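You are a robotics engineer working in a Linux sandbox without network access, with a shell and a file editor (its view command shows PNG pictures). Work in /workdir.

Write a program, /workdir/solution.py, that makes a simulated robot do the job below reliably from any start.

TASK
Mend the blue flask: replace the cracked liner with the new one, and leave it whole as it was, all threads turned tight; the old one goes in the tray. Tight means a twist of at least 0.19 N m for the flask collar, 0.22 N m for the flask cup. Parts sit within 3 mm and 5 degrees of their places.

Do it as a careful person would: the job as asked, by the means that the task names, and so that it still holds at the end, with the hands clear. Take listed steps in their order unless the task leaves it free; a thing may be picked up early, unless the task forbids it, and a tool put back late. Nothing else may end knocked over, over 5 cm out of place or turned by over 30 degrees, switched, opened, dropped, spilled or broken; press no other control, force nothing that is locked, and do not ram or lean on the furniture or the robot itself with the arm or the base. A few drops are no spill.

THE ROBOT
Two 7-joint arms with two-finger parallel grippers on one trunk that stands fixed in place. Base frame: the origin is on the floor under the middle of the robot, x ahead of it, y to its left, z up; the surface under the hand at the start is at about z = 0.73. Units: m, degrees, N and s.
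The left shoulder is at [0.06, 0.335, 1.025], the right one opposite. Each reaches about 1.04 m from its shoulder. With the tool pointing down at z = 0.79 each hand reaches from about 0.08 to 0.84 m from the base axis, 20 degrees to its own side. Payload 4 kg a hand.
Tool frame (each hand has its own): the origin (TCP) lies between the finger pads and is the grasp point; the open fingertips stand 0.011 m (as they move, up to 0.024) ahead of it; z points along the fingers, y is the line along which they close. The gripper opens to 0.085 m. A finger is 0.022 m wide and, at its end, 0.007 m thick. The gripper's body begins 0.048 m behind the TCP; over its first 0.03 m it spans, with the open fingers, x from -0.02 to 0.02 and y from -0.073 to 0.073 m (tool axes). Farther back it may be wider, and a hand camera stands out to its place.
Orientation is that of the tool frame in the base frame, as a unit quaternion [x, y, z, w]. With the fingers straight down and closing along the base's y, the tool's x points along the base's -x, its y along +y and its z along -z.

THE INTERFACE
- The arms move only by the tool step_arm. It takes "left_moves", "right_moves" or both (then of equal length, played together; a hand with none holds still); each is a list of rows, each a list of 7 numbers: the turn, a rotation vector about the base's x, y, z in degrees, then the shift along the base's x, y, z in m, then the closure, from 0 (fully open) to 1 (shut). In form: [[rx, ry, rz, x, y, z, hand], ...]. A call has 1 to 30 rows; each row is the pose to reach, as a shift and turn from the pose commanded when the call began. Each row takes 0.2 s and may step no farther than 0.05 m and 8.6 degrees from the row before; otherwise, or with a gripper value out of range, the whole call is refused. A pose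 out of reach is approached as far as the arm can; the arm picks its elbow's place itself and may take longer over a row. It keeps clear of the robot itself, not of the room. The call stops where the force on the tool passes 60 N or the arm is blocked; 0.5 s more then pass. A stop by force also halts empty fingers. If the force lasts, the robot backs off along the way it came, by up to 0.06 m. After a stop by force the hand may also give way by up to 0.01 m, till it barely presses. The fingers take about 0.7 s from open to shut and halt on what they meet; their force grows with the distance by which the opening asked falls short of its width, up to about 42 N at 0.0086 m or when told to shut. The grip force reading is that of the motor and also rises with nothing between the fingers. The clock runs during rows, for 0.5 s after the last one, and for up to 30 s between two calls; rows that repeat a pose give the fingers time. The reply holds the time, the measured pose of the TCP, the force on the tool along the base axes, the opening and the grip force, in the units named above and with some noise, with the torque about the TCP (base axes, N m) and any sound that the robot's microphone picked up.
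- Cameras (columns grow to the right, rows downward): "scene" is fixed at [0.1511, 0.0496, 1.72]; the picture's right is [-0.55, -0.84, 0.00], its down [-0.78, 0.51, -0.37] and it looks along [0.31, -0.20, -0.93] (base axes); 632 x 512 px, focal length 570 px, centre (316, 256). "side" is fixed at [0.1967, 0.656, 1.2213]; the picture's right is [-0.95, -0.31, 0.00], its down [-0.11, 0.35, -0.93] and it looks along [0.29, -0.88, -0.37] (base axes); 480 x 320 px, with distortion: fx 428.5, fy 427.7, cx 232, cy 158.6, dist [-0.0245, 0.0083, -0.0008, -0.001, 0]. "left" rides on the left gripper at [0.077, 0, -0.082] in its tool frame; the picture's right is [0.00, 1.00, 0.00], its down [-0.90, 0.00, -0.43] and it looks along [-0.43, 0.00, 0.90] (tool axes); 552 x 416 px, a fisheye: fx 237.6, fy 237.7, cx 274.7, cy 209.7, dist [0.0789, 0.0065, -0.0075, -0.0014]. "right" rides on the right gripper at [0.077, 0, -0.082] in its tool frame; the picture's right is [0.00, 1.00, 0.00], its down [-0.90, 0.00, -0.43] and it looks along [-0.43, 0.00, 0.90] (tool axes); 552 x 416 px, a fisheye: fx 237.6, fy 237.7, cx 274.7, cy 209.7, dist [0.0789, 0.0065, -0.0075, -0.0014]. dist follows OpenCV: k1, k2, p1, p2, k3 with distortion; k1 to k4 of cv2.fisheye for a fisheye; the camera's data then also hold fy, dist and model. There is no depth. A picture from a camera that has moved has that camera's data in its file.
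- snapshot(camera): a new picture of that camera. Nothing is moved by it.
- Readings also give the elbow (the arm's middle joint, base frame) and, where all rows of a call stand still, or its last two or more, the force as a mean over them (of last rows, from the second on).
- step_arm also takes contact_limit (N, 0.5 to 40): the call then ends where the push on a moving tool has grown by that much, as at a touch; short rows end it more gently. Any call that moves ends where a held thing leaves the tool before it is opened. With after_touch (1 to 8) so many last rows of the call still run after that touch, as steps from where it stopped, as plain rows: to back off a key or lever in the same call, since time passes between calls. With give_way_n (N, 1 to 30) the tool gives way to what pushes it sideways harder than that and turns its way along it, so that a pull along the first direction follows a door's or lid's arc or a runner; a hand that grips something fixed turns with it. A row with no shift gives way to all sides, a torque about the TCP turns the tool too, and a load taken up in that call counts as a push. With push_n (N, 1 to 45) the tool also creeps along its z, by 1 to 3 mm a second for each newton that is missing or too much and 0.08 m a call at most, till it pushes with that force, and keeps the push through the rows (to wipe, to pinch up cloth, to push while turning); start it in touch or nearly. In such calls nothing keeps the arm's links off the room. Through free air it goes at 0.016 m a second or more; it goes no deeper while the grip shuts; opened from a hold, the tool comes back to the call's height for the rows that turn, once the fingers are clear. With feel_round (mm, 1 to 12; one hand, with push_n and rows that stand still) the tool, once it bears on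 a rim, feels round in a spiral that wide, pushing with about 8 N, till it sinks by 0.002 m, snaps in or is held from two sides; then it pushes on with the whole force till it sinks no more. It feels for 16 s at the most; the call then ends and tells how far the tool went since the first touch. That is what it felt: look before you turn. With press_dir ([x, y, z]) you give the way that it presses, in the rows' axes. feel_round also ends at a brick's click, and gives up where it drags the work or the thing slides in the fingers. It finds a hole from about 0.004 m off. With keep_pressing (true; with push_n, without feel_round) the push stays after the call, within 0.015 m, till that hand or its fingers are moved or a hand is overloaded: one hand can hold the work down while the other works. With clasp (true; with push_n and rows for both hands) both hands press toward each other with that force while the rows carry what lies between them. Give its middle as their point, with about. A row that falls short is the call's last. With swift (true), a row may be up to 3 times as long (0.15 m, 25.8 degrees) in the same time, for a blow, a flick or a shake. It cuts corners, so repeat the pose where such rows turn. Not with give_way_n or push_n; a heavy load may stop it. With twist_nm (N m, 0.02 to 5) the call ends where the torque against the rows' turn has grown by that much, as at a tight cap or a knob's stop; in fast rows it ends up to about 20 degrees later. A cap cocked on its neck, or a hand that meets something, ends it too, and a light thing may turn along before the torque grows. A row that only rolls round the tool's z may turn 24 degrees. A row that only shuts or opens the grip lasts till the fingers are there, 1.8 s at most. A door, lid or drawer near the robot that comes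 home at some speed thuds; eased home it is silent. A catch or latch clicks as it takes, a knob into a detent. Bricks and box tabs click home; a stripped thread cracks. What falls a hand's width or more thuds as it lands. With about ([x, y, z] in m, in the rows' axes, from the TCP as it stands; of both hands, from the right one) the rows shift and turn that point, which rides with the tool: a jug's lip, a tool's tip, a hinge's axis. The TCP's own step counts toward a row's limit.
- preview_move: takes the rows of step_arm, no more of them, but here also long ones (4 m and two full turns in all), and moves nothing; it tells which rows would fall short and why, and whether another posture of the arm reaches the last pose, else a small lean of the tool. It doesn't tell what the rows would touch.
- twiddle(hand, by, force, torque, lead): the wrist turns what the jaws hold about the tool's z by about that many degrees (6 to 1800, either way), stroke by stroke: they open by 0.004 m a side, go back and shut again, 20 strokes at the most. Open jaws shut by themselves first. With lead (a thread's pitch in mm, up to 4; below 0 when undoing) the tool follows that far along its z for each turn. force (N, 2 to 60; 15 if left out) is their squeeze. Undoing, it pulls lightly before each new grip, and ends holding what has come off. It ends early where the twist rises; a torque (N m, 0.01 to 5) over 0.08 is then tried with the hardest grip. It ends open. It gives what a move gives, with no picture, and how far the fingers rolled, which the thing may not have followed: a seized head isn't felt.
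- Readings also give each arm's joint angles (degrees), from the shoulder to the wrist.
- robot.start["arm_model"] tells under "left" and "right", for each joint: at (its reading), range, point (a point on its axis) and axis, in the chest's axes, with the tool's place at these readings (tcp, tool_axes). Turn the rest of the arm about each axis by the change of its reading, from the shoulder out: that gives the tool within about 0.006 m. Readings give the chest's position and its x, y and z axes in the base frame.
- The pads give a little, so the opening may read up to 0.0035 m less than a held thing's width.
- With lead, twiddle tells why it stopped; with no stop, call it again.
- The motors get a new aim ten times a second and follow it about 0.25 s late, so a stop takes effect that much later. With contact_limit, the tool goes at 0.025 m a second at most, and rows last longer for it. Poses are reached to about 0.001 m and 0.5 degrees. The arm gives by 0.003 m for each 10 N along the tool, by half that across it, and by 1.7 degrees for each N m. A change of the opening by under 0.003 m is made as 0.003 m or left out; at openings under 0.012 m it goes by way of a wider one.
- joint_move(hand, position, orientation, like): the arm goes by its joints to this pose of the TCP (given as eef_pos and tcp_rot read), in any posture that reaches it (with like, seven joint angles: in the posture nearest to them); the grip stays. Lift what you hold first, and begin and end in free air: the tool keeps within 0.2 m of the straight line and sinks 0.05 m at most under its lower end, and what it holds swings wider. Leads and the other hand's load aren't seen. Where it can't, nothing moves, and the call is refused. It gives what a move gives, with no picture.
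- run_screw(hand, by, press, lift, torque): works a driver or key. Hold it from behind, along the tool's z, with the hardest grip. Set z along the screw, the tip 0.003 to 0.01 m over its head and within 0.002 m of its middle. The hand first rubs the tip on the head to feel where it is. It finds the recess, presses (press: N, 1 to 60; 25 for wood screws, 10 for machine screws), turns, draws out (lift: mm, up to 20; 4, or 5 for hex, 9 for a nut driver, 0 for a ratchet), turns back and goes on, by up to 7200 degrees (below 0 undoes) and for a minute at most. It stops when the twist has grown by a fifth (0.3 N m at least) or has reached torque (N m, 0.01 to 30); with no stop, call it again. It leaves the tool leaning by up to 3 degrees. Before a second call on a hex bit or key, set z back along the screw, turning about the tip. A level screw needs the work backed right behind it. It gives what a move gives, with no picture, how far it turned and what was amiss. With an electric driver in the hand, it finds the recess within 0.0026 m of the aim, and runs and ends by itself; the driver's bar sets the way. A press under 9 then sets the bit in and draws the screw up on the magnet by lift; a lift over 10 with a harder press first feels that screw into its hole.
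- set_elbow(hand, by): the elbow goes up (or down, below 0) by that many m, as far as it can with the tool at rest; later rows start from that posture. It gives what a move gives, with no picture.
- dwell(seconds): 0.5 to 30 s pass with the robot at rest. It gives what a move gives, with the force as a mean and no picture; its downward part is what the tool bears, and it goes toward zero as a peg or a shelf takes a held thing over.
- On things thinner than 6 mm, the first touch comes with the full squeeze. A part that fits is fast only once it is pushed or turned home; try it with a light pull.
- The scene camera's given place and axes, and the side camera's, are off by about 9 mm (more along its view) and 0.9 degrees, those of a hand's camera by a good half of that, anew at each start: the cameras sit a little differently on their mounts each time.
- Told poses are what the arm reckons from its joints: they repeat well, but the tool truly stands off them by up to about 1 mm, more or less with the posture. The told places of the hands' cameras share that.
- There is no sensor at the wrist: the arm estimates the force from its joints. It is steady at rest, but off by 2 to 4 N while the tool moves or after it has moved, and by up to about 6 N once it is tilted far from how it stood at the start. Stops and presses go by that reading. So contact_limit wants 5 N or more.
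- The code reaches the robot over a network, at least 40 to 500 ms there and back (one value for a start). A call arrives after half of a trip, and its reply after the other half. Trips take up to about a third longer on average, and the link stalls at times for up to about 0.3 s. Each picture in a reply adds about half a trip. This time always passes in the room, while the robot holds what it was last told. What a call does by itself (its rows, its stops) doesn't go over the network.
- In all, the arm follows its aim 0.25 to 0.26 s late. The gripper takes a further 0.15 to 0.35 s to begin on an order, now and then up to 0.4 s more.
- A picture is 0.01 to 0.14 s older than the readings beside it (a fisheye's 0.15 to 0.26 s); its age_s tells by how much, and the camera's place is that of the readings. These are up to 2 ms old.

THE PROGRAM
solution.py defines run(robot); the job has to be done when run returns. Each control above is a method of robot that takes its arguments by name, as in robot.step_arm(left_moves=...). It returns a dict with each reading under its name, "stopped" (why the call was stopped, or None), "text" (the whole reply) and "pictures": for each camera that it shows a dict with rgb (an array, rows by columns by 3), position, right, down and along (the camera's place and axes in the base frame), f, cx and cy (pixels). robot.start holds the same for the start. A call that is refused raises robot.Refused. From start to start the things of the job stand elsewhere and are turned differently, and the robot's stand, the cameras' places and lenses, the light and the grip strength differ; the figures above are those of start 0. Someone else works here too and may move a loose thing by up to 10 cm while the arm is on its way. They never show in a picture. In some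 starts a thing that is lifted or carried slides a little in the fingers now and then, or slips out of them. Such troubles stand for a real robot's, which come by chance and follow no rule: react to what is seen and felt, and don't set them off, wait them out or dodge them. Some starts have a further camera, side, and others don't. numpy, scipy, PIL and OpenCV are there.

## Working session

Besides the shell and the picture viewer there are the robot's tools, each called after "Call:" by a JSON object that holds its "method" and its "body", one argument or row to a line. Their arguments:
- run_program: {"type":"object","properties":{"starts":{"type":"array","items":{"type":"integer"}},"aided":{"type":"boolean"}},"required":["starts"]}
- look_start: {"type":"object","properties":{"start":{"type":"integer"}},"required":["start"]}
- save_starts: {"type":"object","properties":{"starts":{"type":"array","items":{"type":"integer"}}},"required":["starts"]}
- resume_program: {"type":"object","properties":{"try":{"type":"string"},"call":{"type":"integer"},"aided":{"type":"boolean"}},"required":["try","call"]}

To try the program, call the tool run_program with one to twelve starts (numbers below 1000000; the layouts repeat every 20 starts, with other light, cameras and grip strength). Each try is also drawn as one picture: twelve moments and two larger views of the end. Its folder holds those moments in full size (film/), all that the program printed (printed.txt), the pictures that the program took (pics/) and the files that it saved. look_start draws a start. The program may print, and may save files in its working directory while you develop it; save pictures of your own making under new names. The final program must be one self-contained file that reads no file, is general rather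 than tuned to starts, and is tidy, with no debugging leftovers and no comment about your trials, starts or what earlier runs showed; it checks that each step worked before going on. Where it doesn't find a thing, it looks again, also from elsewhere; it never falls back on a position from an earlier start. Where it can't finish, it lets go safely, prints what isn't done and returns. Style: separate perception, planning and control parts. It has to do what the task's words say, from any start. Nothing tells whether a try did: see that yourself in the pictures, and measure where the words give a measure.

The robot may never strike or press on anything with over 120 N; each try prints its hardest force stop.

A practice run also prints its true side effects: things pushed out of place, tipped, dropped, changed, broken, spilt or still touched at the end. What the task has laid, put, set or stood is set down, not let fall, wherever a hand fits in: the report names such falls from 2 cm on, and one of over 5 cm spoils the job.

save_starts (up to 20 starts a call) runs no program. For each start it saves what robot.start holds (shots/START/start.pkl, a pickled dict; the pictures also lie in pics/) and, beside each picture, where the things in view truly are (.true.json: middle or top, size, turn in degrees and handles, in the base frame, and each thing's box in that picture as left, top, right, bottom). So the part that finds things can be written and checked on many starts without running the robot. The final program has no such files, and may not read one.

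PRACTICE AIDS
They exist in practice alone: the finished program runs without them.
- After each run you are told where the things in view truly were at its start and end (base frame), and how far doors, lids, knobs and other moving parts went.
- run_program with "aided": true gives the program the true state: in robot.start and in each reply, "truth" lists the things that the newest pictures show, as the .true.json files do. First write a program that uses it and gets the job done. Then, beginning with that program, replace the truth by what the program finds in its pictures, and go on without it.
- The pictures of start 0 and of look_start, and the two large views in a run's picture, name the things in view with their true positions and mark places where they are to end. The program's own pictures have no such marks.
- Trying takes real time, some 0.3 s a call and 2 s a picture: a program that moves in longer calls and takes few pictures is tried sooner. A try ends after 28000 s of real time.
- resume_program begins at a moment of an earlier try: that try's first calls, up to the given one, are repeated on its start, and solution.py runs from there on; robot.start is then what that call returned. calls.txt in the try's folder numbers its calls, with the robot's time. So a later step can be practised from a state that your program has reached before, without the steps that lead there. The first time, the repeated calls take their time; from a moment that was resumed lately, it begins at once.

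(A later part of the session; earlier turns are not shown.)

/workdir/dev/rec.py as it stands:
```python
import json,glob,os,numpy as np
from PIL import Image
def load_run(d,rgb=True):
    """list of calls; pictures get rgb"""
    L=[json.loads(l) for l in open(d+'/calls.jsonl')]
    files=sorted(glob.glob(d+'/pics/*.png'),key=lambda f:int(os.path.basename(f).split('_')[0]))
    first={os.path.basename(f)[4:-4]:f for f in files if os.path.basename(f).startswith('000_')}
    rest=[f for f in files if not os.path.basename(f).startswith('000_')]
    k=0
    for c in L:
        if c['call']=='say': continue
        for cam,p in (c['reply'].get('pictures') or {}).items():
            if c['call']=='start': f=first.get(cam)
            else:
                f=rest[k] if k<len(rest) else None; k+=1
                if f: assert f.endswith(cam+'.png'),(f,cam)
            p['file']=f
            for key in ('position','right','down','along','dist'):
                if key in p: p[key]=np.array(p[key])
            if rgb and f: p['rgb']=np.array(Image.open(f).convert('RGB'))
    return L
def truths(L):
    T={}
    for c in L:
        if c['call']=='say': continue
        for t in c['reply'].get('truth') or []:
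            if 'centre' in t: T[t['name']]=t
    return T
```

```bash
cd /workdir; cat src/c_find.py
```

```text
# ======================================================================================
# Perception: finding and measuring the round parts
# ======================================================================================

SEEN, SURE = 0.2, 0.35      # qualities of a match


@dataclass
class Pose:
    """Where a round part is: the middle of its foot and the direction of its axis."""
    foot: np.ndarray
    axis: np.ndarray
    quality: float = 0.0

    @property
    def xy(self):
        return self.foot[:2]

    def moved(self, shift, turn, pivot):
        matrix = rotation(turn)
        return Pose(pivot + matrix @ (self.foot - pivot) + shift, matrix @ self.axis)


def contour(shape, pose, eye):
    """The points of a part's silhouette and circular edges that can be seen from eye, with their tangents."""
    toward = eye - pose.foot
    eye_height = toward @ pose.axis
    front = toward - eye_height * pose.axis + 1e-9 * np.cross(pose.axis, (0.6, 0.8, 0.1))
    distance = np.linalg.norm(front)
    frame = np.array([front / distance, np.cross(pose.axis, front / distance), pose.axis])
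    points, tangents = [], []
    for radius, height in shape.rings:
        angle = np.linspace(0, 2 * np.pi, int(radius / 0.0003), endpoint=False)
        points.append(np.column_stack([radius * np.cos(angle), radius * np.sin(angle), 0 * angle + height]))
        tangents.append(np.column_stack([-np.sin(angle), np.cos(angle), 0 * angle]))
    for (r0, h0), (r1, h1) in zip(shape.outline, shape.outline[1:]):
        share = np.arange(0.0015, h1 - h0, 0.003) / (h1 - h0)
        radius, height, slope = r0 + share * (r1 - r0), h0 + share * (h1 - h0), (r1 - r0) / (h1 - h0)
        cos = (radius - slope * (height - eye_height)) / distance
        radius, height, cos = (v[abs(cos) < 0.98] for v in (radius, height, cos))
        for sin in (np.sqrt(1 - cos ** 2), -np.sqrt(1 - cos ** 2)):
            points.append(np.column_stack([radius * cos, radius * sin, height]))
            tangents.append(np.column_stack([slope * cos, slope * sin, 0 * cos + 1]))
    points, tangents = np.concatenate(points), np.concatenate(tangents)
    sight = (distance, 0, eye_height) - points
    sight /= np.linalg.norm(sight, axis=1, keepdims=True)
    along = points[:, None] + sight[:, None] * np.geomspace(0.002, 0.2, 16)[:, None]
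    hidden = (np.hypot(along[..., 0], along[..., 1]) < shape.radius_at(along[..., 2]) - 0.0005).any(1)
    return pose.foot + points[~hidden] @ frame, tangents[~hidden] @ frame


def edges_across(view, pixels, normals, reach):
    """How much like an edge the picture is at each half pixel along each normal, from 0 to 1."""
    steps = np.arange(-2 * reach, 2 * reach + 1) / 2
    line = pixels[:, None] + normals[:, None] * steps[:, None]
    aside = normals[:, None, ::-1] * (1, -1)
    tones = sum(view.read(view.tones, line + k * aside) for k in (-1.2, 0, 1.2)) / 3
    slope = np.linalg.norm(np.gradient(tones, 0.5, axis=1), axis=2)
    lengthwise = np.linalg.norm(view.read(view.tones, line + aside) - view.read(view.tones, line - aside), axis=2) / 2
    strength = slope / (ndimage.maximum_filter1d(slope, 9, axis=1) + lengthwise + 2.5)
    return strength ** 2 * view.read(view.clear, line)


def fit(shape, views, pose, freedoms, pivot=None):
    """Moves a part's pose, within freedoms (rows of shift and turn), till its contour lies on edges in the views."""
    pivot = pose.foot if pivot is None else pivot
    freedoms = np.array(freedoms, float)
    for span, count in ((1.0, {1: 41, 2: 33, 3: 23}[len(freedoms)]), (0.3, 11), (0.12, 9)):
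        trials = np.stack(np.meshgrid(*[np.linspace(-span, span, count)] * len(freedoms)), -1).reshape(-1, len(freedoms))
        scores, total = np.zeros(len(trials)), 1e-9
        for view in views:
            points, tangents = contour(shape, pose, view.origin)
            seen = view.read(view.clear, view.project(points)) > 0.5
            if seen.sum() < 20:
                continue
            points, pixels = points[seen], view.project(points[seen])
            course = view.project(points + 1e-4 * tangents[seen]) - pixels
            weight = np.minimum(np.linalg.norm(course, axis=1) / 0.05, 1.0)
            normals = course[:, ::-1] * (1, -1) / np.linalg.norm(course, axis=1, keepdims=True)
            rates = np.array([((view.project(points + 0.01 * (f[:3] + np.cross(np.radians(f[3:]), points - pivot)))
                                - pixels) * normals).sum(1) * 100 for f in freedoms])
            reach = int(min(abs(rates).sum(0).max() * span, 80)) + 4
            blur = np.median(np.linalg.norm(rates, axis=0)) * span / (count - 1) * 2
            edges = ndimage.gaussian_filter1d(edges_across(view, pixels, normals, reach), max(blur, 0.3), axis=1)
            places = np.clip(2 * (trials @ rates + reach), 0, 4 * reach - 1e-3)
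            index, rows = places.astype(int), np.arange(len(points))
            scores += (edges[rows, index] * (1 - places + index) + edges[rows, index + 1] * (places - index)) @ weight
            total += weight.sum()
        best = (scores / total - 0.02 * (trials ** 2).sum(1)).argmax()
        step = trials[best] @ freedoms
        pose, pivot = pose.moved(step[:3], step[3:], pivot), pivot + step[:3]
        pose.quality = scores[best] / total
    return pose


def colour_share(shape, views, pose):
    """How well the top of a part at this pose has the part's colour; 0 where it cannot be seen."""
    inner = shape is COLLAR
    radius, height = (0.0245, 0.0265) if inner else (0.7 * shape.rings[0][0], shape.height)
    across = np.linalg.svd(pose.axis[None])[2][1:]
    points = pose.foot + height * pose.axis + radius * heading(np.arange(0, 360, 15)).T @ across
    votes = np.concatenate([view.read(view.colours[shape.colour], view.project(points))
                            [view.read(view.clear, view.project(points)) > 0.5] for view in views])
    return votes.mean() if len(votes) > 6 else 0.0


def top_likeness(shape, views, grid, foot_height):
    """For each cell, how much the views agree that the round top of an upright part lies over it."""
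    radius, height = shape.rings[0]
    cells = np.arange(-int(0.04 / grid.step), int(0.04 / grid.step) + 1) * grid.step
    spread, angle = np.hypot(cells[:, None], cells), np.arctan2(cells, cells[:, None])
    ring = np.exp(-0.5 * ((spread - radius) / (0.6 * grid.step)) ** 2)
    disc = abs(spread - 0.022) < 0.004 if shape is COLLAR else spread < 0.85 * radius
    total, seen = 0.0, 0.0
    for view in views:
        pixels = view.project(grid.points(foot_height + height))
        clear = view.read(view.clear, pixels)
        down, across = np.gradient(view.read(view.tones, pixels), axis=(0, 1))
        scale = cv2.erode(clear, np.ones((3, 3))) / ((down ** 2 + across ** 2).sum(2) + 25)
        edge = (cv2.filter2D((down ** 2 - across ** 2).sum(2) * scale, -1, ring * np.cos(2 * angle) / ring.sum())
                + cv2.filter2D(2 * (down * across).sum(2) * scale, -1, ring * np.sin(2 * angle) / ring.sum()))
        colour = cv2.filter2D(view.read(view.colours[shape.colour], pixels) * clear, -1, disc / disc.sum())
        total = total + np.maximum(edge, 0) * colour
        seen = seen + cv2.filter2D(clear, -1, disc / disc.sum())
    return total / (seen + 0.15 * len(views))


def sliding(reach, lift=0.0):
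    """Freedoms of a part that stands upright."""
    return [(reach, 0, 0, 0, 0, 0), (0, reach, 0, 0, 0, 0)] + [(0, 0, lift, 0, 0, 0)] * (lift > 0)


def judge(shape, views, foot):
    """The pose of an upright part close to a place; its quality tells how well the views bear it out."""
    pose = fit(shape, views, Pose(foot, UP), sliding(0.005))
    return replace(pose, quality=pose.quality * ramp(colour_share(shape, views, pose), 0.0, 0.7))


def find(shape, views, foot_height, near=None, reach=0.13, allowed=None):
    """The likeliest pose of an upright part, anywhere on the table or near a point; None if it is not seen."""
    grid = Grid(0.002) if near is None else Grid(0.002, near[:2] - reach - 0.04, near[:2] + reach + 0.04)
    likeness = top_likeness(shape, views, grid, foot_height)
    if near is not None:
        likeness *= np.linalg.norm(grid.xy - near[:2], axis=2) < reach
    if allowed is not None:
        likeness *= allowed(grid.xy)
    peaks = (likeness == ndimage.maximum_filter(likeness, 11)) & (likeness > max(0.04, 0.4 * likeness.max()))
    found = [judge(shape, views, at(xy, foot_height)) for xy in grid.xy[peaks][np.argsort(-likeness[peaks])[:4]]]
    say('find', shape.name, [(round(p.quality, 2), p.xy.round(4).tolist()) for p in found[:3]])
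    return max((pose for pose in found if pose.quality > SEEN), key=lambda pose: pose.quality, default=None)


def fit_slide(shape, view, pose, pivot, hinge):
    """The pose of a held part, which may have sunk between the fingers and turned about the line between them."""
    return fit(shape, [view], pose, [(0, 0, 0.012, 0, 0, 0), (0, 0, 0, *(14 * hinge))], pivot)


def track(shape, views, known, allowed):
    """A part's pose near its known one; None if the views do not show it."""
    pose = judge(shape, views, known.foot)
    if pose.quality > SURE:
        return pose
    other = find(shape, views, known.foot[2], known.xy, allowed=allowed)
    if other and other.quality > max(SURE, 1.5 * pose.quality):
        return other
    return pose if pose.quality > SEEN else None


# ======================================================================================
# Perception: the tray and the rest of the table
# ======================================================================================

@dataclass
class Tray:
    xy: np.ndarray
    yaw: float

    def outside(self, xy):
        """How far points lie outside the rim, seen from above; below zero inside."""
        offset = np.asarray(xy) - self.xy
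        beyond = abs(np.stack([offset @ heading(self.yaw), offset @ heading(self.yaw + 90)], -1)) - TRAY_SIZE[:2] / 2
        return np.linalg.norm(np.maximum(beyond, 0), axis=-1) + np.minimum(beyond.max(-1), 0)


def tally(views, grid, height, colour):
    """Per cell at a height: the summed share of a colour over the views, and how many views see it."""
    votes, seen = 0.0, 0.0
    for view in views:
        pixels = view.project(grid.points(height))
        clear = view.read(view.clear, pixels)
        votes, seen = votes + view.read(view.colours[colour], pixels) * clear, seen + clear
    return votes, seen


def find_tray(views, table, known=None):
    """The dull rectangle of the tray's size with wood round it; known if nothing fits clearly better."""
    grid = Grid(0.004) if known is None else Grid(0.004, known.xy - 0.28, known.xy + 0.28)
    wood, seen = tally(views, grid, table + 0.7 * TRAY_SIZE[2], "wood")
    dull = tally(views, grid, table + 0.7 * TRAY_SIZE[2], "dull")[0]
    patch = Grid(grid.step, (-0.16, -0.16), (0.161, 0.161)).xy
    best, tray, to_beat = 0.0, None, 0.35 if known is None else 0.6
    for yaw in np.arange(0, 180, 3):
        outside = Tray(np.zeros(2), yaw).outside(patch)
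        score = 1.0
        for votes, zone in ((dull, outside < -0.004), (wood, abs(outside - 0.014) < 0.009)):
            kernel = (zone / zone.sum()).astype(np.float32)
            share, covered = (cv2.filter2D(v, -1, kernel, borderType=cv2.BORDER_CONSTANT)
                            for v in (votes / (seen + 0.01), seen / (seen + 0.01)))
            score = score * share / np.maximum(covered, 0.6)
        if known is not None:
            distance = np.linalg.norm(grid.xy - known.xy, axis=2)
            score *= distance < 0.13
            if abs(wrap(2 * (yaw - known.yaw))) < 10:
                to_beat = max(to_beat, 1.25 * score[distance < 0.008].max())
        if score.max() > best:
            best, tray = score.max(), Tray(grid.xy[score > 0.99 * score.max()].mean(0), yaw)
    say('tray', round(best, 2), round(to_beat, 2), tray)
    return tray if best > to_beat else known


class Surroundings:
    """The bare table and whatever else stands on it, leaving out the things of the job."""

    def __init__(self, views, table, tray, spots):
        self.grid, self.table = Grid(0.01), table
        votes, seen = tally(views, self.grid, table, "wood")
        bare = votes > np.clip(0.3 * seen, 0.6, 1.8)
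        on_table = np.maximum.accumulate(bare, axis=0)
        bare |= on_table & (tray.outside(self.grid.xy) < 0.025)
        for xy in spots:
            bare |= on_table & (np.linalg.norm(self.grid.xy - xy, axis=2) < 0.055)
        self.bare_reach = (ndimage.distance_transform_edt(np.pad(bare, 1))[1:-1, 1:-1] - 0.5) * self.grid.step

        clutter = ~bare & (seen > 0.5) & (on_table | ~bare.any(0))
        pale = ndimage.uniform_filter(tally(views, self.grid, table, "pale")[0] / (seen + 0.01), 9) > 0.3
        boards = ndimage.binary_opening(clutter & pale, np.ones((6, 6)))
        heights = np.where(clutter, 0.015, -1.0)
        for row in range(1, len(heights)):
            heights[row] = np.where(boards[row], np.clip(heights[row - 1], 0, 0.27) + 0.016, heights[row])
        self.heights = heights
        free = np.arange(0, 0.45, self.grid.step) > heights[..., None]
        self.distances = (ndimage.distance_transform_edt(free) - 0.5) * self.grid.step

    def bare_radius(self, xy):
        """Radius of the bare wood round points."""
        return self.grid.read(self.bare_reach, xy)

    def distance(self, points):
        cells = (points - at(self.grid.low, self.table)) / self.grid.step
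        values = ndimage.map_coordinates(self.distances, cells.reshape(-1, 3).T, order=1, mode="nearest")
        return values.reshape(points.shape[:-1])
```

```bash
cd /workdir; cat src/d_plan.py
```

```text
# ======================================================================================
# Planning
# ======================================================================================

TRAVEL_HEIGHT = 0.27        # of an empty hand over the table
HEADROOM = 0.025            # of a carried part over the flask
LOW_CARRY = 0.015           # of a part that is only shifted on the table
FLASK_LIFTS = (0.015, 0.05)
STANDOFF = 0.125            # of the holding hand from the flask's axis, before it closes in
WORK_REACH = 0.61           # of the flask from the right shoulder


@dataclass(frozen=True)
class Arm:
    """Reach and orientations of one arm; side is 1 for the left and -1 for the right."""
    side: int

    @property
    def shoulder(self):
        return np.array([0.06, 0.335 * self.side, 1.025])

    def spread(self, xy):
        return np.linalg.norm(np.asarray(xy)[..., :2] - self.shoulder[:2], axis=-1)

    def bearing(self, xy):
        return np.degrees(np.arctan2(xy[1] - self.shoulder[1], xy[0] - self.shoulder[0]))

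    def down(self, xy, roll, lean=0.0):
        """Fingers down; at roll 0 the wrist is in the middle of its range and a lean points the fingers outward."""
        return rotation((self.bearing(xy) + roll) * UP) @ np.diag([1.0, -1.0, -1.0]) @ rotation([0, lean, 0])

    def roll(self, xy, orientation):
        return wrap(np.degrees(np.arctan2(orientation[0, 1], -orientation[1, 1])) - self.bearing(xy))

    def elbow_and_wrist(self, position, orientation):
        """With the elbow at its highest; None where the pose is out of easy reach."""
        upper, fore = 0.4208, 0.3143
        wrist = position - 0.3095 * orientation[:, 2]
        distance = np.linalg.norm(wrist - self.shoulder)
        if not 0.27 < distance < 0.716:
            return None
        line = (wrist - self.shoulder) / distance
        along = (upper ** 2 - fore ** 2 + distance ** 2) / (2 * distance)
        lift = (UP - line * line[2]) / np.sqrt(1 - line[2] ** 2)
        elbow = self.shoulder + along * line + np.sqrt(upper ** 2 - along ** 2) * lift
        return (elbow, wrist) if (wrist - elbow) @ orientation[:, 2] / fore > np.cos(np.radians(110)) else None

    def reaches(self, position, orientation):
        return self.elbow_and_wrist(position, orientation) is not None

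    def upright_joints(self, xy, roll):
        return [-self.side * self.bearing(xy), 20, 0, 75, 0, 90, -self.side * roll]

    def rest_pose(self):
        position = np.array([0.40, 0.02 + 0.28 * self.side, 1.10])
        return position, self.down(position, 0)

    def survey_poses(self, attempt):
        """Poses from which the table is seen from many sides, heights and slants, other ones at each attempt."""
        aside = 0.025 * heading(135 * attempt) * (attempt > 0)
        for x, y, z, roll, lean in ((0.42, 0.17, 1.08, 60, (-18, -10)), (0.53, 0.16, 1.12, -25, (0, 0)),
                                    (0.52, 0.20, 1.05, -20, (-24, 0)), (0.46, 0.15, 1.06, -110, (0, 0)),
                                    (0.42, 0.20, 1.08, -40, (0, -24))):
            position = at(aside + (x, 0.04 + self.side * y), z)
            slant = rotation([self.side * lean[0], lean[1], 0])
            yield position, slant @ self.down(position, -self.side * roll)


LEFT, RIGHT = Arm(1), Arm(-1)


def sideways(azimuth):
    """Fingers nearly level and pointing along an azimuth, with the camera on top."""
    return rotation(azimuth * UP) @ rotation([0, 3, 0]) @ np.array([[0.0, 0, 1], [0, -1, 0], [1, 0, 0]])


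SIDEWAYS_REST = np.array([0.42, 0.22, 1.10]), sideways(-80)
SIDEWAYS_JOINTS = [0, 50, 0, 110, 90, -90, 0]


def hand_balls(position, orientation, gap):
    """Gripper, camera and wrist as balls (x, y, z, radius) in the base frame."""
    balls = [(0, 0, -0.09, 0.04), (-0.033, 0, -0.092, 0.022), (0.077, 0, -0.107, 0.025)]
    balls += [(0, 0, -back, 0.047) for back in (0.15, 0.20, 0.25)]
    for side in (-1, 1):
        balls += [(0.006, side * (gap / 2 + 0.005), 0.014, 0.007), (-0.006, side * (gap / 2 + 0.005), 0.014, 0.007),
                  (0, side * (gap / 2 + 0.006), -0.008, 0.012), (0, side * (gap / 2 + 0.014), -0.038, 0.019),
                  (0, side * 0.035, -0.065, 0.024), (0.03, side * 0.025, -0.152, 0.032), (0, side * 0.04, -0.31, 0.05)]
    balls = np.array(balls)
    return np.column_stack([position + balls[:, :3] @ orientation.T, balls[:, 3]])


def open_gap(shape):
    return min(shape.width + 0.024, FULL_GAP)


def grip_position(shape, foot, orientation):
    """Where the tool's centre goes to grip an upright part; a leaning hand pivots about the fingertips."""
    slant = np.hypot(*orientation[:2, 2])
    return foot + (shape.grip_height - 0.0155 + 0.005 * slant) * UP - 0.0155 * orientation[:, 2]


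def beyond(first, second):
    """Signed distance from a solid, given how far a point lies beyond it in two directions at right angles."""
    return np.hypot(np.maximum(first, 0), np.maximum(second, 0)) + np.minimum(np.maximum(first, second), 0)


@dataclass
class Hold:
    """How the left hand holds the flask: from which side, where, and how high it carries it there."""
    azimuth: float
    spot: np.ndarray
    lift: float


@dataclass
class Scene:
    """What is known of the table: the flask, the parts that stand loose, the tray and the left hand's hold."""
    surroundings: Surroundings
    table: float
    tray: Tray
    flask: Pose
    fitted: list
    loose: dict
    hold: Hold = None

    @property
    def over_flask(self):
        return self.table + flask_shape(self.fitted).height + HEADROOM

    def without(self, part):
        return replace(self, loose={other: pose for other, pose in self.loose.items() if other != part})

    def having(self, part, xy):
        return replace(self, loose={**self.loose, part: Pose(self.ground(xy), UP)})

    def held(self, hold):
        return replace(self, hold=hold, flask=Pose(self.ground(hold.spot), UP))

    def in_tray(self, xy):
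        return self.tray.outside(xy[:2]) < 0

    def ground(self, xy):
        return at(xy, self.table + TRAY_FLOOR * self.in_tray(xy))

    def vacant(self, part, xy):
        """Whether a loose part could stand at these points, which nothing else is known to take up."""
        others = [(CASING, self.flask), *self.without(part).loose.items()]
        free = np.all([np.linalg.norm(xy - pose.xy, axis=-1) > part.radius + other.radius - 0.008
                       for other, pose in others], axis=0)
        return free & (self.tray.outside(xy) > 0) if part is NEW_LINER else free

    def hold_pose(self, xy, azimuth, back=0.0):
        return at(xy - back * heading(azimuth), self.table + CASING.grip_height), sideways(azimuth)

    def approach(self, xy, azimuth):
        """The balls that the left hand sweeps as it closes in on a place."""
        return np.vstack([hand_balls(*self.hold_pose(xy, azimuth, back), FULL_GAP)
                          for back in np.linspace(0, STANDOFF, 4)])

    def clearance(self, balls, flask=True):
        """The least distance of each set of balls from the things on the table."""
        points = balls[..., :3]
        distance = np.minimum(self.surroundings.distance(points),
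                              beyond(self.tray.outside(points[..., :2]), points[..., 2] - self.table - TRAY_SIZE[2]))
        posts = [(pose.xy, part.radius, pose.foot[2] + part.height) for part, pose in self.loose.items()]
        if flask:
            posts += [(self.flask.xy, part.radius, self.table + part.seat + part.height)
                      for part in (CASING, *self.fitted)]
        if self.hold:
            holder = hand_balls(*self.hold_pose(self.flask.xy, self.hold.azimuth), CASING.width)
            posts += [(ball[:2], ball[3], ball[2] + ball[3]) for ball in holder]
        for xy, radius, top in posts:
            distance = np.minimum(distance, beyond(np.linalg.norm(points[..., :2] - xy, axis=-1) - radius,
                                                   points[..., 2] - top))
        return (distance - balls[..., 3]).min(-1)


def read_scene(views, table, fitted, loose):
    """The scene that the views show, given what was last on the flask and on the table; None if it is not seen."""
    missing = [part for part in PARTS if part not in fitted and part not in loose]
    options = [(fitted, fitted)] + [(fitted + [part], fitted + [replace(part, seat=part.seat + part.thread)])
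                                    for part in missing if part.seat == ASSEMBLY[min(len(fitted), 3)].seat]
    flasks = [(find(flask_shape(shown), views, table), parts) for parts, shown in options]
    flask, fitted = max(flasks, key=lambda found: found[0].quality if found[0] else 0.0)
    tray = find_tray(views, table)
    if flask is None or tray is None:
        return None
    scene = Scene(None, table, tray, flask, list(fitted), {})
    for part, known in loose.items():
        pose = judge(part, views, known.foot)
        if pose.quality > SEEN:
            scene = scene.having(part, pose.xy)
    for part in PARTS:
        if part not in scene.fitted and part not in scene.loose:
            pose = find(part, views, table, allowed=partial(scene.vacant, part))
            scene = scene.having(part, pose.xy) if pose else scene
    spots = [pose.xy for pose in (flask, *scene.loose.values())]
    return replace(scene, surroundings=Surroundings(views, table, tray, spots))


def best_grip(scene, arm, part, foot, lean, margin=0.006):
    """The freest orientation for gripping or releasing a part that stands at foot, with its cost; None if none."""
    scene, choices = scene.without(part), []
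    highest = scene.table + max(TRAVEL_HEIGHT, CASING.height + HEADROOM + part.grip_height)
    for roll in range(-120, 121, 15):
        orientation = arm.down(foot, roll, lean)
        position = grip_position(part, foot, orientation)
        if arm.reaches(position, orientation) and arm.reaches(at(position, highest), orientation):
            choices.append((roll, orientation, hand_balls(position, orientation, open_gap(part))))
    if not choices:
        return None
    room = scene.clearance(np.array([balls for _, _, balls in choices]))
    costs = 10 * np.maximum(0.025 - room, 0) + [0.0003 * abs(roll) for roll, _, _ in choices]
    best = np.where(room > margin, costs, np.inf).argmin()
    return (costs[best], choices[best][1]) if room[best] > margin else None


def plan_grip(scene, arm, part, foot):
    """Cost, orientation and lean for picking a part up; only a liner may be taken with a leaning hand."""
    for lean in (0, 12, 24) if part in (NEW_LINER, OLD_LINER) else (0,):
        grip = best_grip(scene, arm, part, foot, lean)
        if grip:
            return grip[0] + 0.01 * lean, grip[1], lean
    return None


def plan_route(scene, arm, part, start, goal, height):
    """Waypoints and the lowest foot height, from height on, at which a held part gets from start to goal."""
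    scene, ring = scene.without(part), heading(np.arange(0, 360, 30)).T
    levels = ((0, 0), (0, part.radius), (part.grip_height - 0.024, part.width / 2 + 0.012),
              (part.grip_height + 0.025, part.width / 2 + 0.035), (part.grip_height + 0.08, 0.10))
    body = np.concatenate([np.column_stack([radius * ring, np.full((len(ring), 2), (z, 0))]) for z, radius in levels])
    vias = (start + goal) / 2 + Grid(0.04, (-0.2, -0.2), (0.21, 0.21)).xy.reshape(-1, 2)
    vias = vias[(arm.spread(vias) > 0.3) & (arm.spread(vias) < max(arm.spread(start), arm.spread(goal), 0.58))]
    vias = vias[np.argsort(np.linalg.norm(vias - start, axis=1) + np.linalg.norm(vias - goal, axis=1))]

    def room(a, b, z):
        line = np.linspace(a, b, int(np.linalg.norm(b - a) / 0.012) + 2)
        if z < scene.table + 0.025 and scene.surroundings.bare_radius(line).min() < 0.01:
            return -1.0
        return scene.clearance(body + np.column_stack([line, np.full((len(line), 2), (z, 0))])[:, None]).min()

    for z in height + np.array([0.0, 0.02, 0.04]):
        needed = min(0.012, room(start, start, z) - 0.002, room(goal, goal, z) - 0.002)
        if needed < -0.012:
            continue
        if room(start, goal, z) > needed:
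            return [goal], z
        for via in vias:
            if room(start, via, z) > needed and room(via, goal, z) > needed:
                return [via, goal], z
    return None


def spots_for(scene, part, near):
    """Places on bare wood where the right hand can stand a part and fetch it again, with costs, best first."""
    scene = scene.without(part)
    xy = scene.surroundings.grid.xy[::2, ::2].reshape(-1, 2)
    spread, bare, from_tray = RIGHT.spread(xy), scene.surroundings.bare_radius(xy), scene.tray.outside(xy)
    usable = (bare > part.radius + 0.015) & (from_tray > part.radius + 0.015) & (spread > 0.3) & (spread < 0.64)
    usable &= xy[:, 1] > -0.34
    cost = (np.linalg.norm(xy - near, axis=1) + 4 * np.maximum(0.075 - bare, 0) + 3 * np.maximum(0.06 - from_tray, 0)
            + 2 * np.maximum(abs(spread - 0.46) - 0.10, 0) + 2 * np.maximum(-0.25 - xy[:, 1], 0))
    others = [(scene.flask.xy, 0.14)] + [(pose.xy, 0.13 if max(other.height, part.height) > 0.1 else 0.10)
                                         for other, pose in scene.loose.items()]
    for place, berth in others:
        distance = np.linalg.norm(xy - place, axis=1)
        usable &= distance > berth - 0.03
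        cost += 6 * np.maximum(berth - distance, 0)
    if scene.hold:
        for ball in scene.approach(scene.flask.xy, scene.hold.azimuth):
            usable &= beyond(np.linalg.norm(xy - ball[:2], axis=1) - part.radius,
                             ball[2] - scene.table - part.height) > ball[3] + 0.01
    for index in np.flatnonzero(usable)[np.argsort(cost[usable])]:
        grip = best_grip(scene, RIGHT, part, at(xy[index], scene.table), 0, margin=0.012)
        if grip:
            yield cost[index] + grip[0], xy[index]


def spots_in_tray(scene):
    """Places on the tray's middle line where the right hand can stand the old liner, from the centre out."""
    for along in (0, 0.02, -0.02, 0.04, -0.04, 0.06, -0.06):
        xy = scene.tray.xy + along * heading(scene.tray.yaw)
        if best_grip(scene, RIGHT, OLD_LINER, scene.ground(xy), 0, margin=0.015):
            yield xy


def plan_set_down(scene, arm, load, wish):
    """Foot and hand orientation for standing a held part: as wished, in the tray if it belongs there, or nearby."""
    places = chain([] if wish is None else [wish], spots_in_tray(scene) if load.part is OLD_LINER else [],
                   (xy for _, xy in spots_for(scene, load.part, scene.flask.xy)))
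    for xy in places:
        grip = best_grip(scene, arm, load.part, scene.ground(xy), load.lean)
        if grip:
            return scene.ground(xy), grip[1]
    return None


def side_is_free(scene, xy, azimuth, margin):
    """Whether the left hand can come down beside a place and close in on it from an azimuth."""
    position, orientation = scene.hold_pose(xy, azimuth, STANDOFF)
    stations = (at(position, scene.table + TRAVEL_HEIGHT), position, scene.hold_pose(xy, azimuth)[0])
    return (all(LEFT.reaches(station, orientation) for station in stations)
            and scene.clearance(scene.approach(xy, azimuth), flask=False) > margin)


def way_is_free(scene, hold, margin):
    """Whether the left hand can carry the flask straight to the hold's spot."""
    rim = np.column_stack([CASING.radius * heading(np.arange(0, 360, 30)).T, np.zeros((12, 2))])
    carried = [np.vstack([hand_balls(*scene.hold_pose(xy, hold.azimuth), FULL_GAP), rim + (*xy, scene.table, 0),
                          rim + (*xy, scene.table + 0.1, 0)]) + (0, 0, hold.lift, 0)
               for xy in np.linspace(scene.flask.xy, hold.spot, 20)]
    room = replace(scene, hold=None).clearance(np.array(carried), flask=False)
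    return room.min() > min(margin, 0.01, room[0] - 0.002, room[-1] - 0.002)


def hold_fits(scene, hold, margin):
    """Whether the left hand can take the flask and bring it to the work spot, and the right hand turn above it."""
    if not all(side_is_free(scene, xy, hold.azimuth, margin) for xy in (scene.flask.xy, hold.spot)):
        return False
    above = at(hold.spot, scene.table + COLLAR.seat + COLLAR.grip_height)
    turning = np.vstack([hand_balls(above, RIGHT.down(above, roll), FULL_GAP) for roll in range(-120, 121, 30)])
    return scene.clearance(turning, flask=False) > margin and (not hold.lift or way_is_free(scene, hold, margin))


def possible_holds(scene, margin):
    """Ways to hold the flask at the few nearest spots that suit both hands."""
    start = scene.flask.xy
    xy = scene.surroundings.grid.xy[::2, ::2].reshape(-1, 2)
    xy = xy[(abs(RIGHT.spread(xy) - 0.48) < WORK_REACH - 0.50) & (scene.surroundings.bare_radius(xy) > 0.06)
            & (scene.tray.outside(xy) > 0.045) & (np.linalg.norm(xy - start, axis=1) > 0.02)]
    spots = list(xy[np.argsort(np.linalg.norm(xy - start, axis=1))])
    if 0.33 < RIGHT.spread(start) < WORK_REACH:
        spots.insert(0, start)
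    azimuths = [azimuth for azimuth in range(-105, -44, 10) if side_is_free(scene, start, azimuth, margin)]
    taken = []
    for spot in spots[:120]:
        if len(taken) == 3 or any(np.linalg.norm(spot - other) < 0.06 for other in taken):
            continue
        holds = []
        for azimuth in azimuths:
            ways = (Hold(azimuth, spot, lift) for lift in ((0.0,) if spot is start else FLASK_LIFTS))
            holds += [next((hold for hold in ways if hold_fits(scene, hold, margin)), None)]
        if any(holds):
            taken.append(spot)
            yield from filter(None, holds)


def plan_clearing(scene, hold, part, margin):
    """Cost, arm and place for getting a part out of the hold's way and into the right hand's reach."""
    foot, working = scene.loose[part].foot, scene.held(hold)

    def harmless(xy):
        return hold_fits(replace(scene, loose={}).having(part, xy), hold, margin + 0.005)

    grip = plan_grip(working, RIGHT, part, foot)
    if grip and RIGHT.spread(foot) < 0.68 and harmless(foot):
        return grip[0], None, foot[:2]
    grips = {arm: plan_grip(scene, arm, part, foot) for arm in (LEFT, RIGHT)}
    arms = sorted((arm for arm in grips if grips[arm]), key=lambda arm: grips[arm][0])
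    for cost, xy in islice(spots_for(working, part, (foot[:2] + hold.spot) / 2), 60):
        if np.linalg.norm(xy - scene.flask.xy) < 0.11 or not harmless(xy):
            continue
        for arm in arms:
            if best_grip(scene, arm, part, scene.ground(xy), grips[arm][2]):
                route = plan_route(scene, arm, part, foot[:2], xy, foot[2] + LOW_CARRY)
                if route:
                    return 0.1 + cost + grips[arm][0] + 5 * (route[1] - scene.table), arm, xy
    return None


def plan_around(scene, hold, margin):
    """The cost of working with a hold, and the moves (part, arm, place) that must come first; None if it won't do."""
    cost, moves = 0.002 * abs(hold.azimuth + 75), []
    if hold.lift:
        cost += 0.25 + 2 * hold.lift + np.linalg.norm(hold.spot - scene.flask.xy)
    for part in (part for part in ASSEMBLY if part in scene.loose):
        clearing = plan_clearing(scene, hold, part, margin)
        if clearing is None:
            return None
        price, arm, place = clearing
        cost, scene = cost + price, scene.having(part, place)
        moves += [(part, arm, place)] if arm else []
    if OLD_LINER in scene.fitted:
        working = scene.held(hold)
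        cost += 0.5 * (next(spots_in_tray(working), None) is None)
        for part in scene.fitted[:0:-1]:
            price, place = next(spots_for(working, part, hold.spot), (2.0, hold.spot))
            cost, working = cost + 0.5 * price, working.having(part, place)
    return cost, moves


def plan_work(scene):
    """The cheapest hold with the moves that must come first; None if there is none."""
    fixed = replace(scene, loose={part: pose for part, pose in scene.loose.items() if part not in ASSEMBLY})
    for margin in (0.012, 0.004):
        plans = [(hold, plan_around(scene, hold, margin)) for hold in possible_holds(fixed, margin)]
        plans = [(plan[0], hold, plan[1]) for hold, plan in plans if plan]
        if plans:
            say('plan', margin, len(plans), min(plan[0] for plan in plans))
            return min(plans, key=lambda plan: plan[0])[1:]
    return None


def plan_return(scene, home):
    """How the held flask can be brought back to a place; None if the way is not free."""
    ways = (Hold(scene.hold.azimuth, home, lift) for lift in FLASK_LIFTS)
    if not side_is_free(replace(scene, hold=None), home, scene.hold.azimuth, 0.0):
        return None
    return next((way for way in ways if way_is_free(scene, way, 0.004)), None)
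```

```bash
cd /workdir; cat dev/hook.py; cat dev/show.py; cat dev/jumps.py; cat dev/lib.py; cat runs/020_start139/printed.txt | head -30; ls runs/020_start139
```

```text
# ---- development only: logs every call and reply
import json as _json
class _Spy:
    def __init__(s, r):
        s._r = r; s.start = r.start; s.Refused = r.Refused; s._f = open('calls.jsonl', 'w'); s._n = 0
        s._log('start', {}, r.start)
    def _plain(s, v):
        if isinstance(v, dict): return {k: s._plain(x) for k, x in v.items() if k not in ('rgb', 'box')}
        if isinstance(v, (list, tuple)): return [s._plain(x) for x in v]
        if isinstance(v, np.ndarray): return v.tolist()
        if isinstance(v, np.generic): return v.item()
        return v
    def _log(s, name, k, r):
        import sys
        stack = []; f = sys._getframe(2)
        while f and f.f_code.co_name != 'run': stack.append(f.f_code.co_name); f = f.f_back
        s._f.write(_json.dumps({'n': s._n, 'call': name, 'stack': stack[::-1], 'args': s._plain(k), 'reply': s._plain(r)}) + '\n'); s._f.flush()
    def say(s, *a):
        s._f.write(_json.dumps({'n': s._n, 'call': 'say', 'text': ' '.join(str(v) for v in a)}) + '\n'); s._f.flush()
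    def __getattr__(s, name):
        f = getattr(s._r, name)
        def call(**k):
            s._n += 1
            try: r = f(**k)
            except s._r.Refused as e:
                s.say('REFUSED', name, e); raise
            s._log(name, k, r); return r
        return call
_run = run
def run(robot):
    global say
    np.set_printoptions(precision=4, suppress=True, linewidth=200)
    spy = _Spy(robot); say = spy.say
    _run(spy)
import sys,json,glob,re,numpy as np
np.set_printoptions(precision=4,suppress=True,linewidth=200)
# show.py run [from_call] [to_call] [flags: c calls, t truth]
d=glob.glob('/workdir/runs/*'+sys.argv[1]+'*')[-1] if not sys.argv[1].startswith('/') else sys.argv[1]
a=int(sys.argv[2]) if len(sys.argv)>2 else 0; b=int(sys.argv[3]) if len(sys.argv)>3 else 10**6; fl=sys.argv[4] if len(sys.argv)>4 else ''
last={}; t=0
for l in open(d+'/calls.jsonl'):
    c=json.loads(l)
    if c['call']!='say': t=c['reply'].get('time_s',t)
    ch=[]
    if c['call']!='say':
        for x in c['reply'].get('truth') or []:
            if 'centre' in x and re.search('flask|liner|tray',x['name']):
                v=(*x['centre'],x.get('tilt',0),x.get('yaw',0)); o=last.get(x['name'])
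                if o is None or np.abs(np.array(v[:3])-o[:3]).max()>0.0015 or abs(v[3]-o[3])>1 or ('y' in fl and abs(v[4]-o[4])>2):
                    ch.append(f"{x['name'].replace('flask ','')} {v[:3]} t{v[3]} y{v[4]:.0f}"); last[x['name']]=v
    if not a<=c['n']<=b: continue
    if c['call']=='say': print(c['n'],f'{t:.0f}s',c['text'].replace('np.float64','').replace('np.float32','')[:230]); continue
    r=c['reply']
    if ch and 't' in fl: print(c['n'],'   T',*ch,sep=' | ')
    if 'c' in fl and c['call'] not in('snapshot','start'):
        h='left' if 'left_moves' in c['args'] and 'right_moves' not in c['args'] or c['args'].get('hand')=='left' else 'right'
        print(c['n'],f'{t:.0f}s','/'.join(c['stack'][-4:-1]),h[0],r[h+'_eef_pos'],'F',r[h+'_wrist_force'],'gap',r[h+'_finger_gap'],(r['stopped'] or '')[:70],r.get('sound') or r.get('sounds') or '')
    elif r.get('stopped') and 's' in fl: print(c['n'],'STOP',r['stopped'][:100])
# jumps.py runs...: things that moved while no hand gripped them, and slides of held things
import sys,json,glob,re,numpy as np
from scipy.spatial.transform import Rotation
np.set_printoptions(precision=3,suppress=True,linewidth=200)
for d in sorted(sum([glob.glob('/workdir/runs/*'+a+'*') for a in sys.argv[1:]],[])):
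    try: f=open(d+'/calls.jsonl')
    except: continue
    last={}; near={}; R={}; out=[]; rel={}; ey=0; clo={'left':0,'right':0}
    for l in f:
        c=json.loads(l)
        if c['call']=='say': continue
        R.update(c['reply']); ey=min(ey,R['right_elbow'][1])
        for h in clo:
            if h+'_moves' in c['args']: clo[h]=c['args'][h+'_moves'][-1][6]
        holder=lambda o:[h for h in clo if clo[h]==1 and np.linalg.norm(np.array(R[h+'_eef_pos'])[:2]-o[:2])<0.045 and R[h+'_eef_pos'][2]-o[2]<0.125]
        for n,o in last.items():
            if holder(o): near[n]=True
        for x in c['reply'].get('truth') or []:
            if 'centre' not in x or x['name']=='leaflet': continue
            n=x['name']; v=np.array(x['centre']); 
            if n in last and np.linalg.norm(v-last[n])>0.004 and not near.get(n):
                out.append(f"  {c['n']} {'/'.join(c['stack'][1:4])} JUMP {n} {last[n]} -> {v} tilt {x.get('tilt')}")
            if x.get('tilt',0)>3 and re.search('flask|liner',n): out.append(f"  {c['n']} TILT {n} {x['tilt']}")
            last[n]=v; hs=holder(v); near[n]=bool(hs)
            if hs and 'carry' in c['stack'] and 'casing' not in n:
                h=hs[-1]; r=Rotation.from_quat(R[h+'_tcp_rot']).as_matrix().T@(v-R[h+'_eef_pos'])
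                if np.hypot(*r[:2])<0.02 and not (h=='left' and abs(R['left_tcp_rot'][3])>0.2):
                    if n in rel and rel[n][1]>c['n']-8 and np.linalg.norm(r-rel[n][0])>0.003 and near.get(n): out.append(f"  {c['n']} {'/'.join(c['stack'][1:4])} SLIDE {n} {r-rel[n][0]}")
                    rel[n]=(r,c['n'])
        s=c['reply'].get('sound') or c['reply'].get('sounds')
        if s: out.append(f"  {c['n']} {'/'.join(c['stack'][1:4])} SOUND {s}")
        st=c['reply'].get('stopped')
        if st and not re.search('changed by as much|twist|torque|it sank',st): out.append(f"  {c['n']} STOP {st[:150]}")
    print(d.split('/')[-1],'elbow y',ey); print(*out[:12],sep='\n',end='\n' if out else '')
import sys,glob,time; sys.path.insert(0,'/workdir/dev')
from rec import *
for _f in sorted(glob.glob('/workdir/src/*.py')): exec(compile(open(_f).read(),_f,'exec'))
say=print
np.set_printoptions(suppress=True,precision=2,linewidth=220)
def views_of(L,cams=None):
    cams=cams or {'left':Camera(),'right':Camera()}; V=[]; gap={}
    for c in L:
        if c['call']=='say': continue
        for h in cams:
            gap[h]=c['reply'].get(h+'_finger_gap',gap.get(h))
            p=(c['reply'].get('pictures') or {}).get(h)
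            if p and 'rgb' in p:
                v=View(p,cams[h],gap[h]); v.hand=h; v.call=c; V.append(v)
    return V,cams
def save(im,name='a.png'): Image.fromarray(np.clip(im,0,255).astype(np.uint8)).save('/workdir/tmp/'+name)
def tile(ims,cols):
    ims=list(ims)+[ims[0]*0]*(-len(ims)%cols)
    return np.vstack([np.hstack(ims[i:i+cols]) for i in range(0,len(ims),cols)])
import pickle
def survey(d):
    L=load_run(d); cal=pickle.load(open('/workdir/tmp/cal.pkl','rb'))[d]; C={h:Camera() for h in cal}
    for h in C: C[h].mount,C[h].wood=cal[h]
    return L,views_of(L,C)[0],truths(L)
def draw(v,shape,pose,im=None,col=(255,0,0)):
    im=v.picture['rgb'].copy() if im is None else im
    P,_=contour(shape,pose,v.origin); u=v.project(P); ok=v.read(v.clear,u)>0.5
    for a in u[ok].round().astype(int): im[a[1],a[0]]=col
    return im
import re
def job_run(d):
    """calls, views (with the run's own calibration); each view gets .n, .tcp, .R, .truth, .stack"""
    d=glob.glob('/workdir/runs/*'+d+'*')[-1] if not d.startswith('/') else d
    L=load_run(d); C={h:Camera() for h in('left','right')}; table=0.73
    for c in L:
        if c['call']=='say' and c['text'].startswith('cal '):
            x=np.array([float(v) for v in re.findall(r'-?\d+\.\d*(?:e-?\d+)?',c['text'])]); table=x[0]
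            C['left'].mount,C['left'].wood,C['right'].mount,C['right'].wood=x[1:7],x[7:9],x[9:15],x[15:17]
    V=[]; R={}
    for c in L:
        if c['call']=='say': continue
        R.update(c['reply'])
        for h in C:
            p=(c['reply'].get('pictures') or {}).get(h)
            if p and 'rgb' in p:
                v=View(p,C[h],R[h+'_finger_gap']); v.hand=h; v.n=c['n']; v.stack=c['stack']; v.table=table
                v.tcp=np.array(R[h+'_eef_pos']); v.R=Rotation.from_quat(R[h+'_tcp_rot']).as_matrix(); v.readings=dict(R)
                v.truth={t['name'].replace('flask ',''):t for t in c['reply'].get('truth') or [] if 'centre' in t}; V.append(v)
    return L,V
_P=PARTS; PARTS_={p.name:p for p in(CUP,COLLAR,STOPPER,NEW_LINER,OLD_LINER,CASING)}
def true_foot(v,name):
    t=v.truth.get(name); return None if t is None else np.array(t['centre'])-UP*{'collar':0.0185,'stopper':0.0155}.get(name,PARTS_[name].height/2)
def gam(im,g=0.7): return np.ascontiguousarray((255*(im/255.)**g).astype(np.uint8))
Done: the flask is mended and the cracked liner is in the tray.
calls.jsonl
calls.txt
film
film.png
pics
printed.txt
solution.py
```

```bash
cd /workdir; python dev/jumps.py 020; python dev/t20.py 020; for r in 020_start139 020_start157; do echo == $r; python dev/show.py runs/$r 0 10000 y 2>&1 | grep -E "note|slide|side|height|flask|seat|down|TIGHT|shift|hold" | cut -c1-170; done
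```

```text
020_start139 elbow y -0.4038
020_start157 elbow y -0.3459
  139 take_off/set_down/carry SLIDE flask collar [0.001 0.    0.004]
  270 TILT flask stopper 4
  271 TILT flask stopper 4
  272 TILT flask stopper 4
  273 TILT flask stopper 4
  295 TILT flask stopper 5
  296 TILT flask stopper 5
  297 TILT flask stopper 5
  324 TILT flask stopper 5
  325 TILT flask stopper 5
  326 TILT flask stopper 5
139 collar T-2 26(-713) 32(-715) 31(-717) 42(-718) 32(-719) 26(-721) 78(-720) z 0.887
139 cup T-7 12(-522) 14(-523) 8(-524) 17(-526) -1(-540) 19(-540) 55(-541) z 0.896
157 collar T-6 32(-715) 28(-716) 19(-717) 14(-719) 36(-720) 70(-720) 97(-720) z 0.887
157 cup T-4 28(-534) 38(-535) 27(-536) 36(-538) 28(-539) 28(-541) 79(-540) z 0.896
== 020_start139
== 020_start157
```

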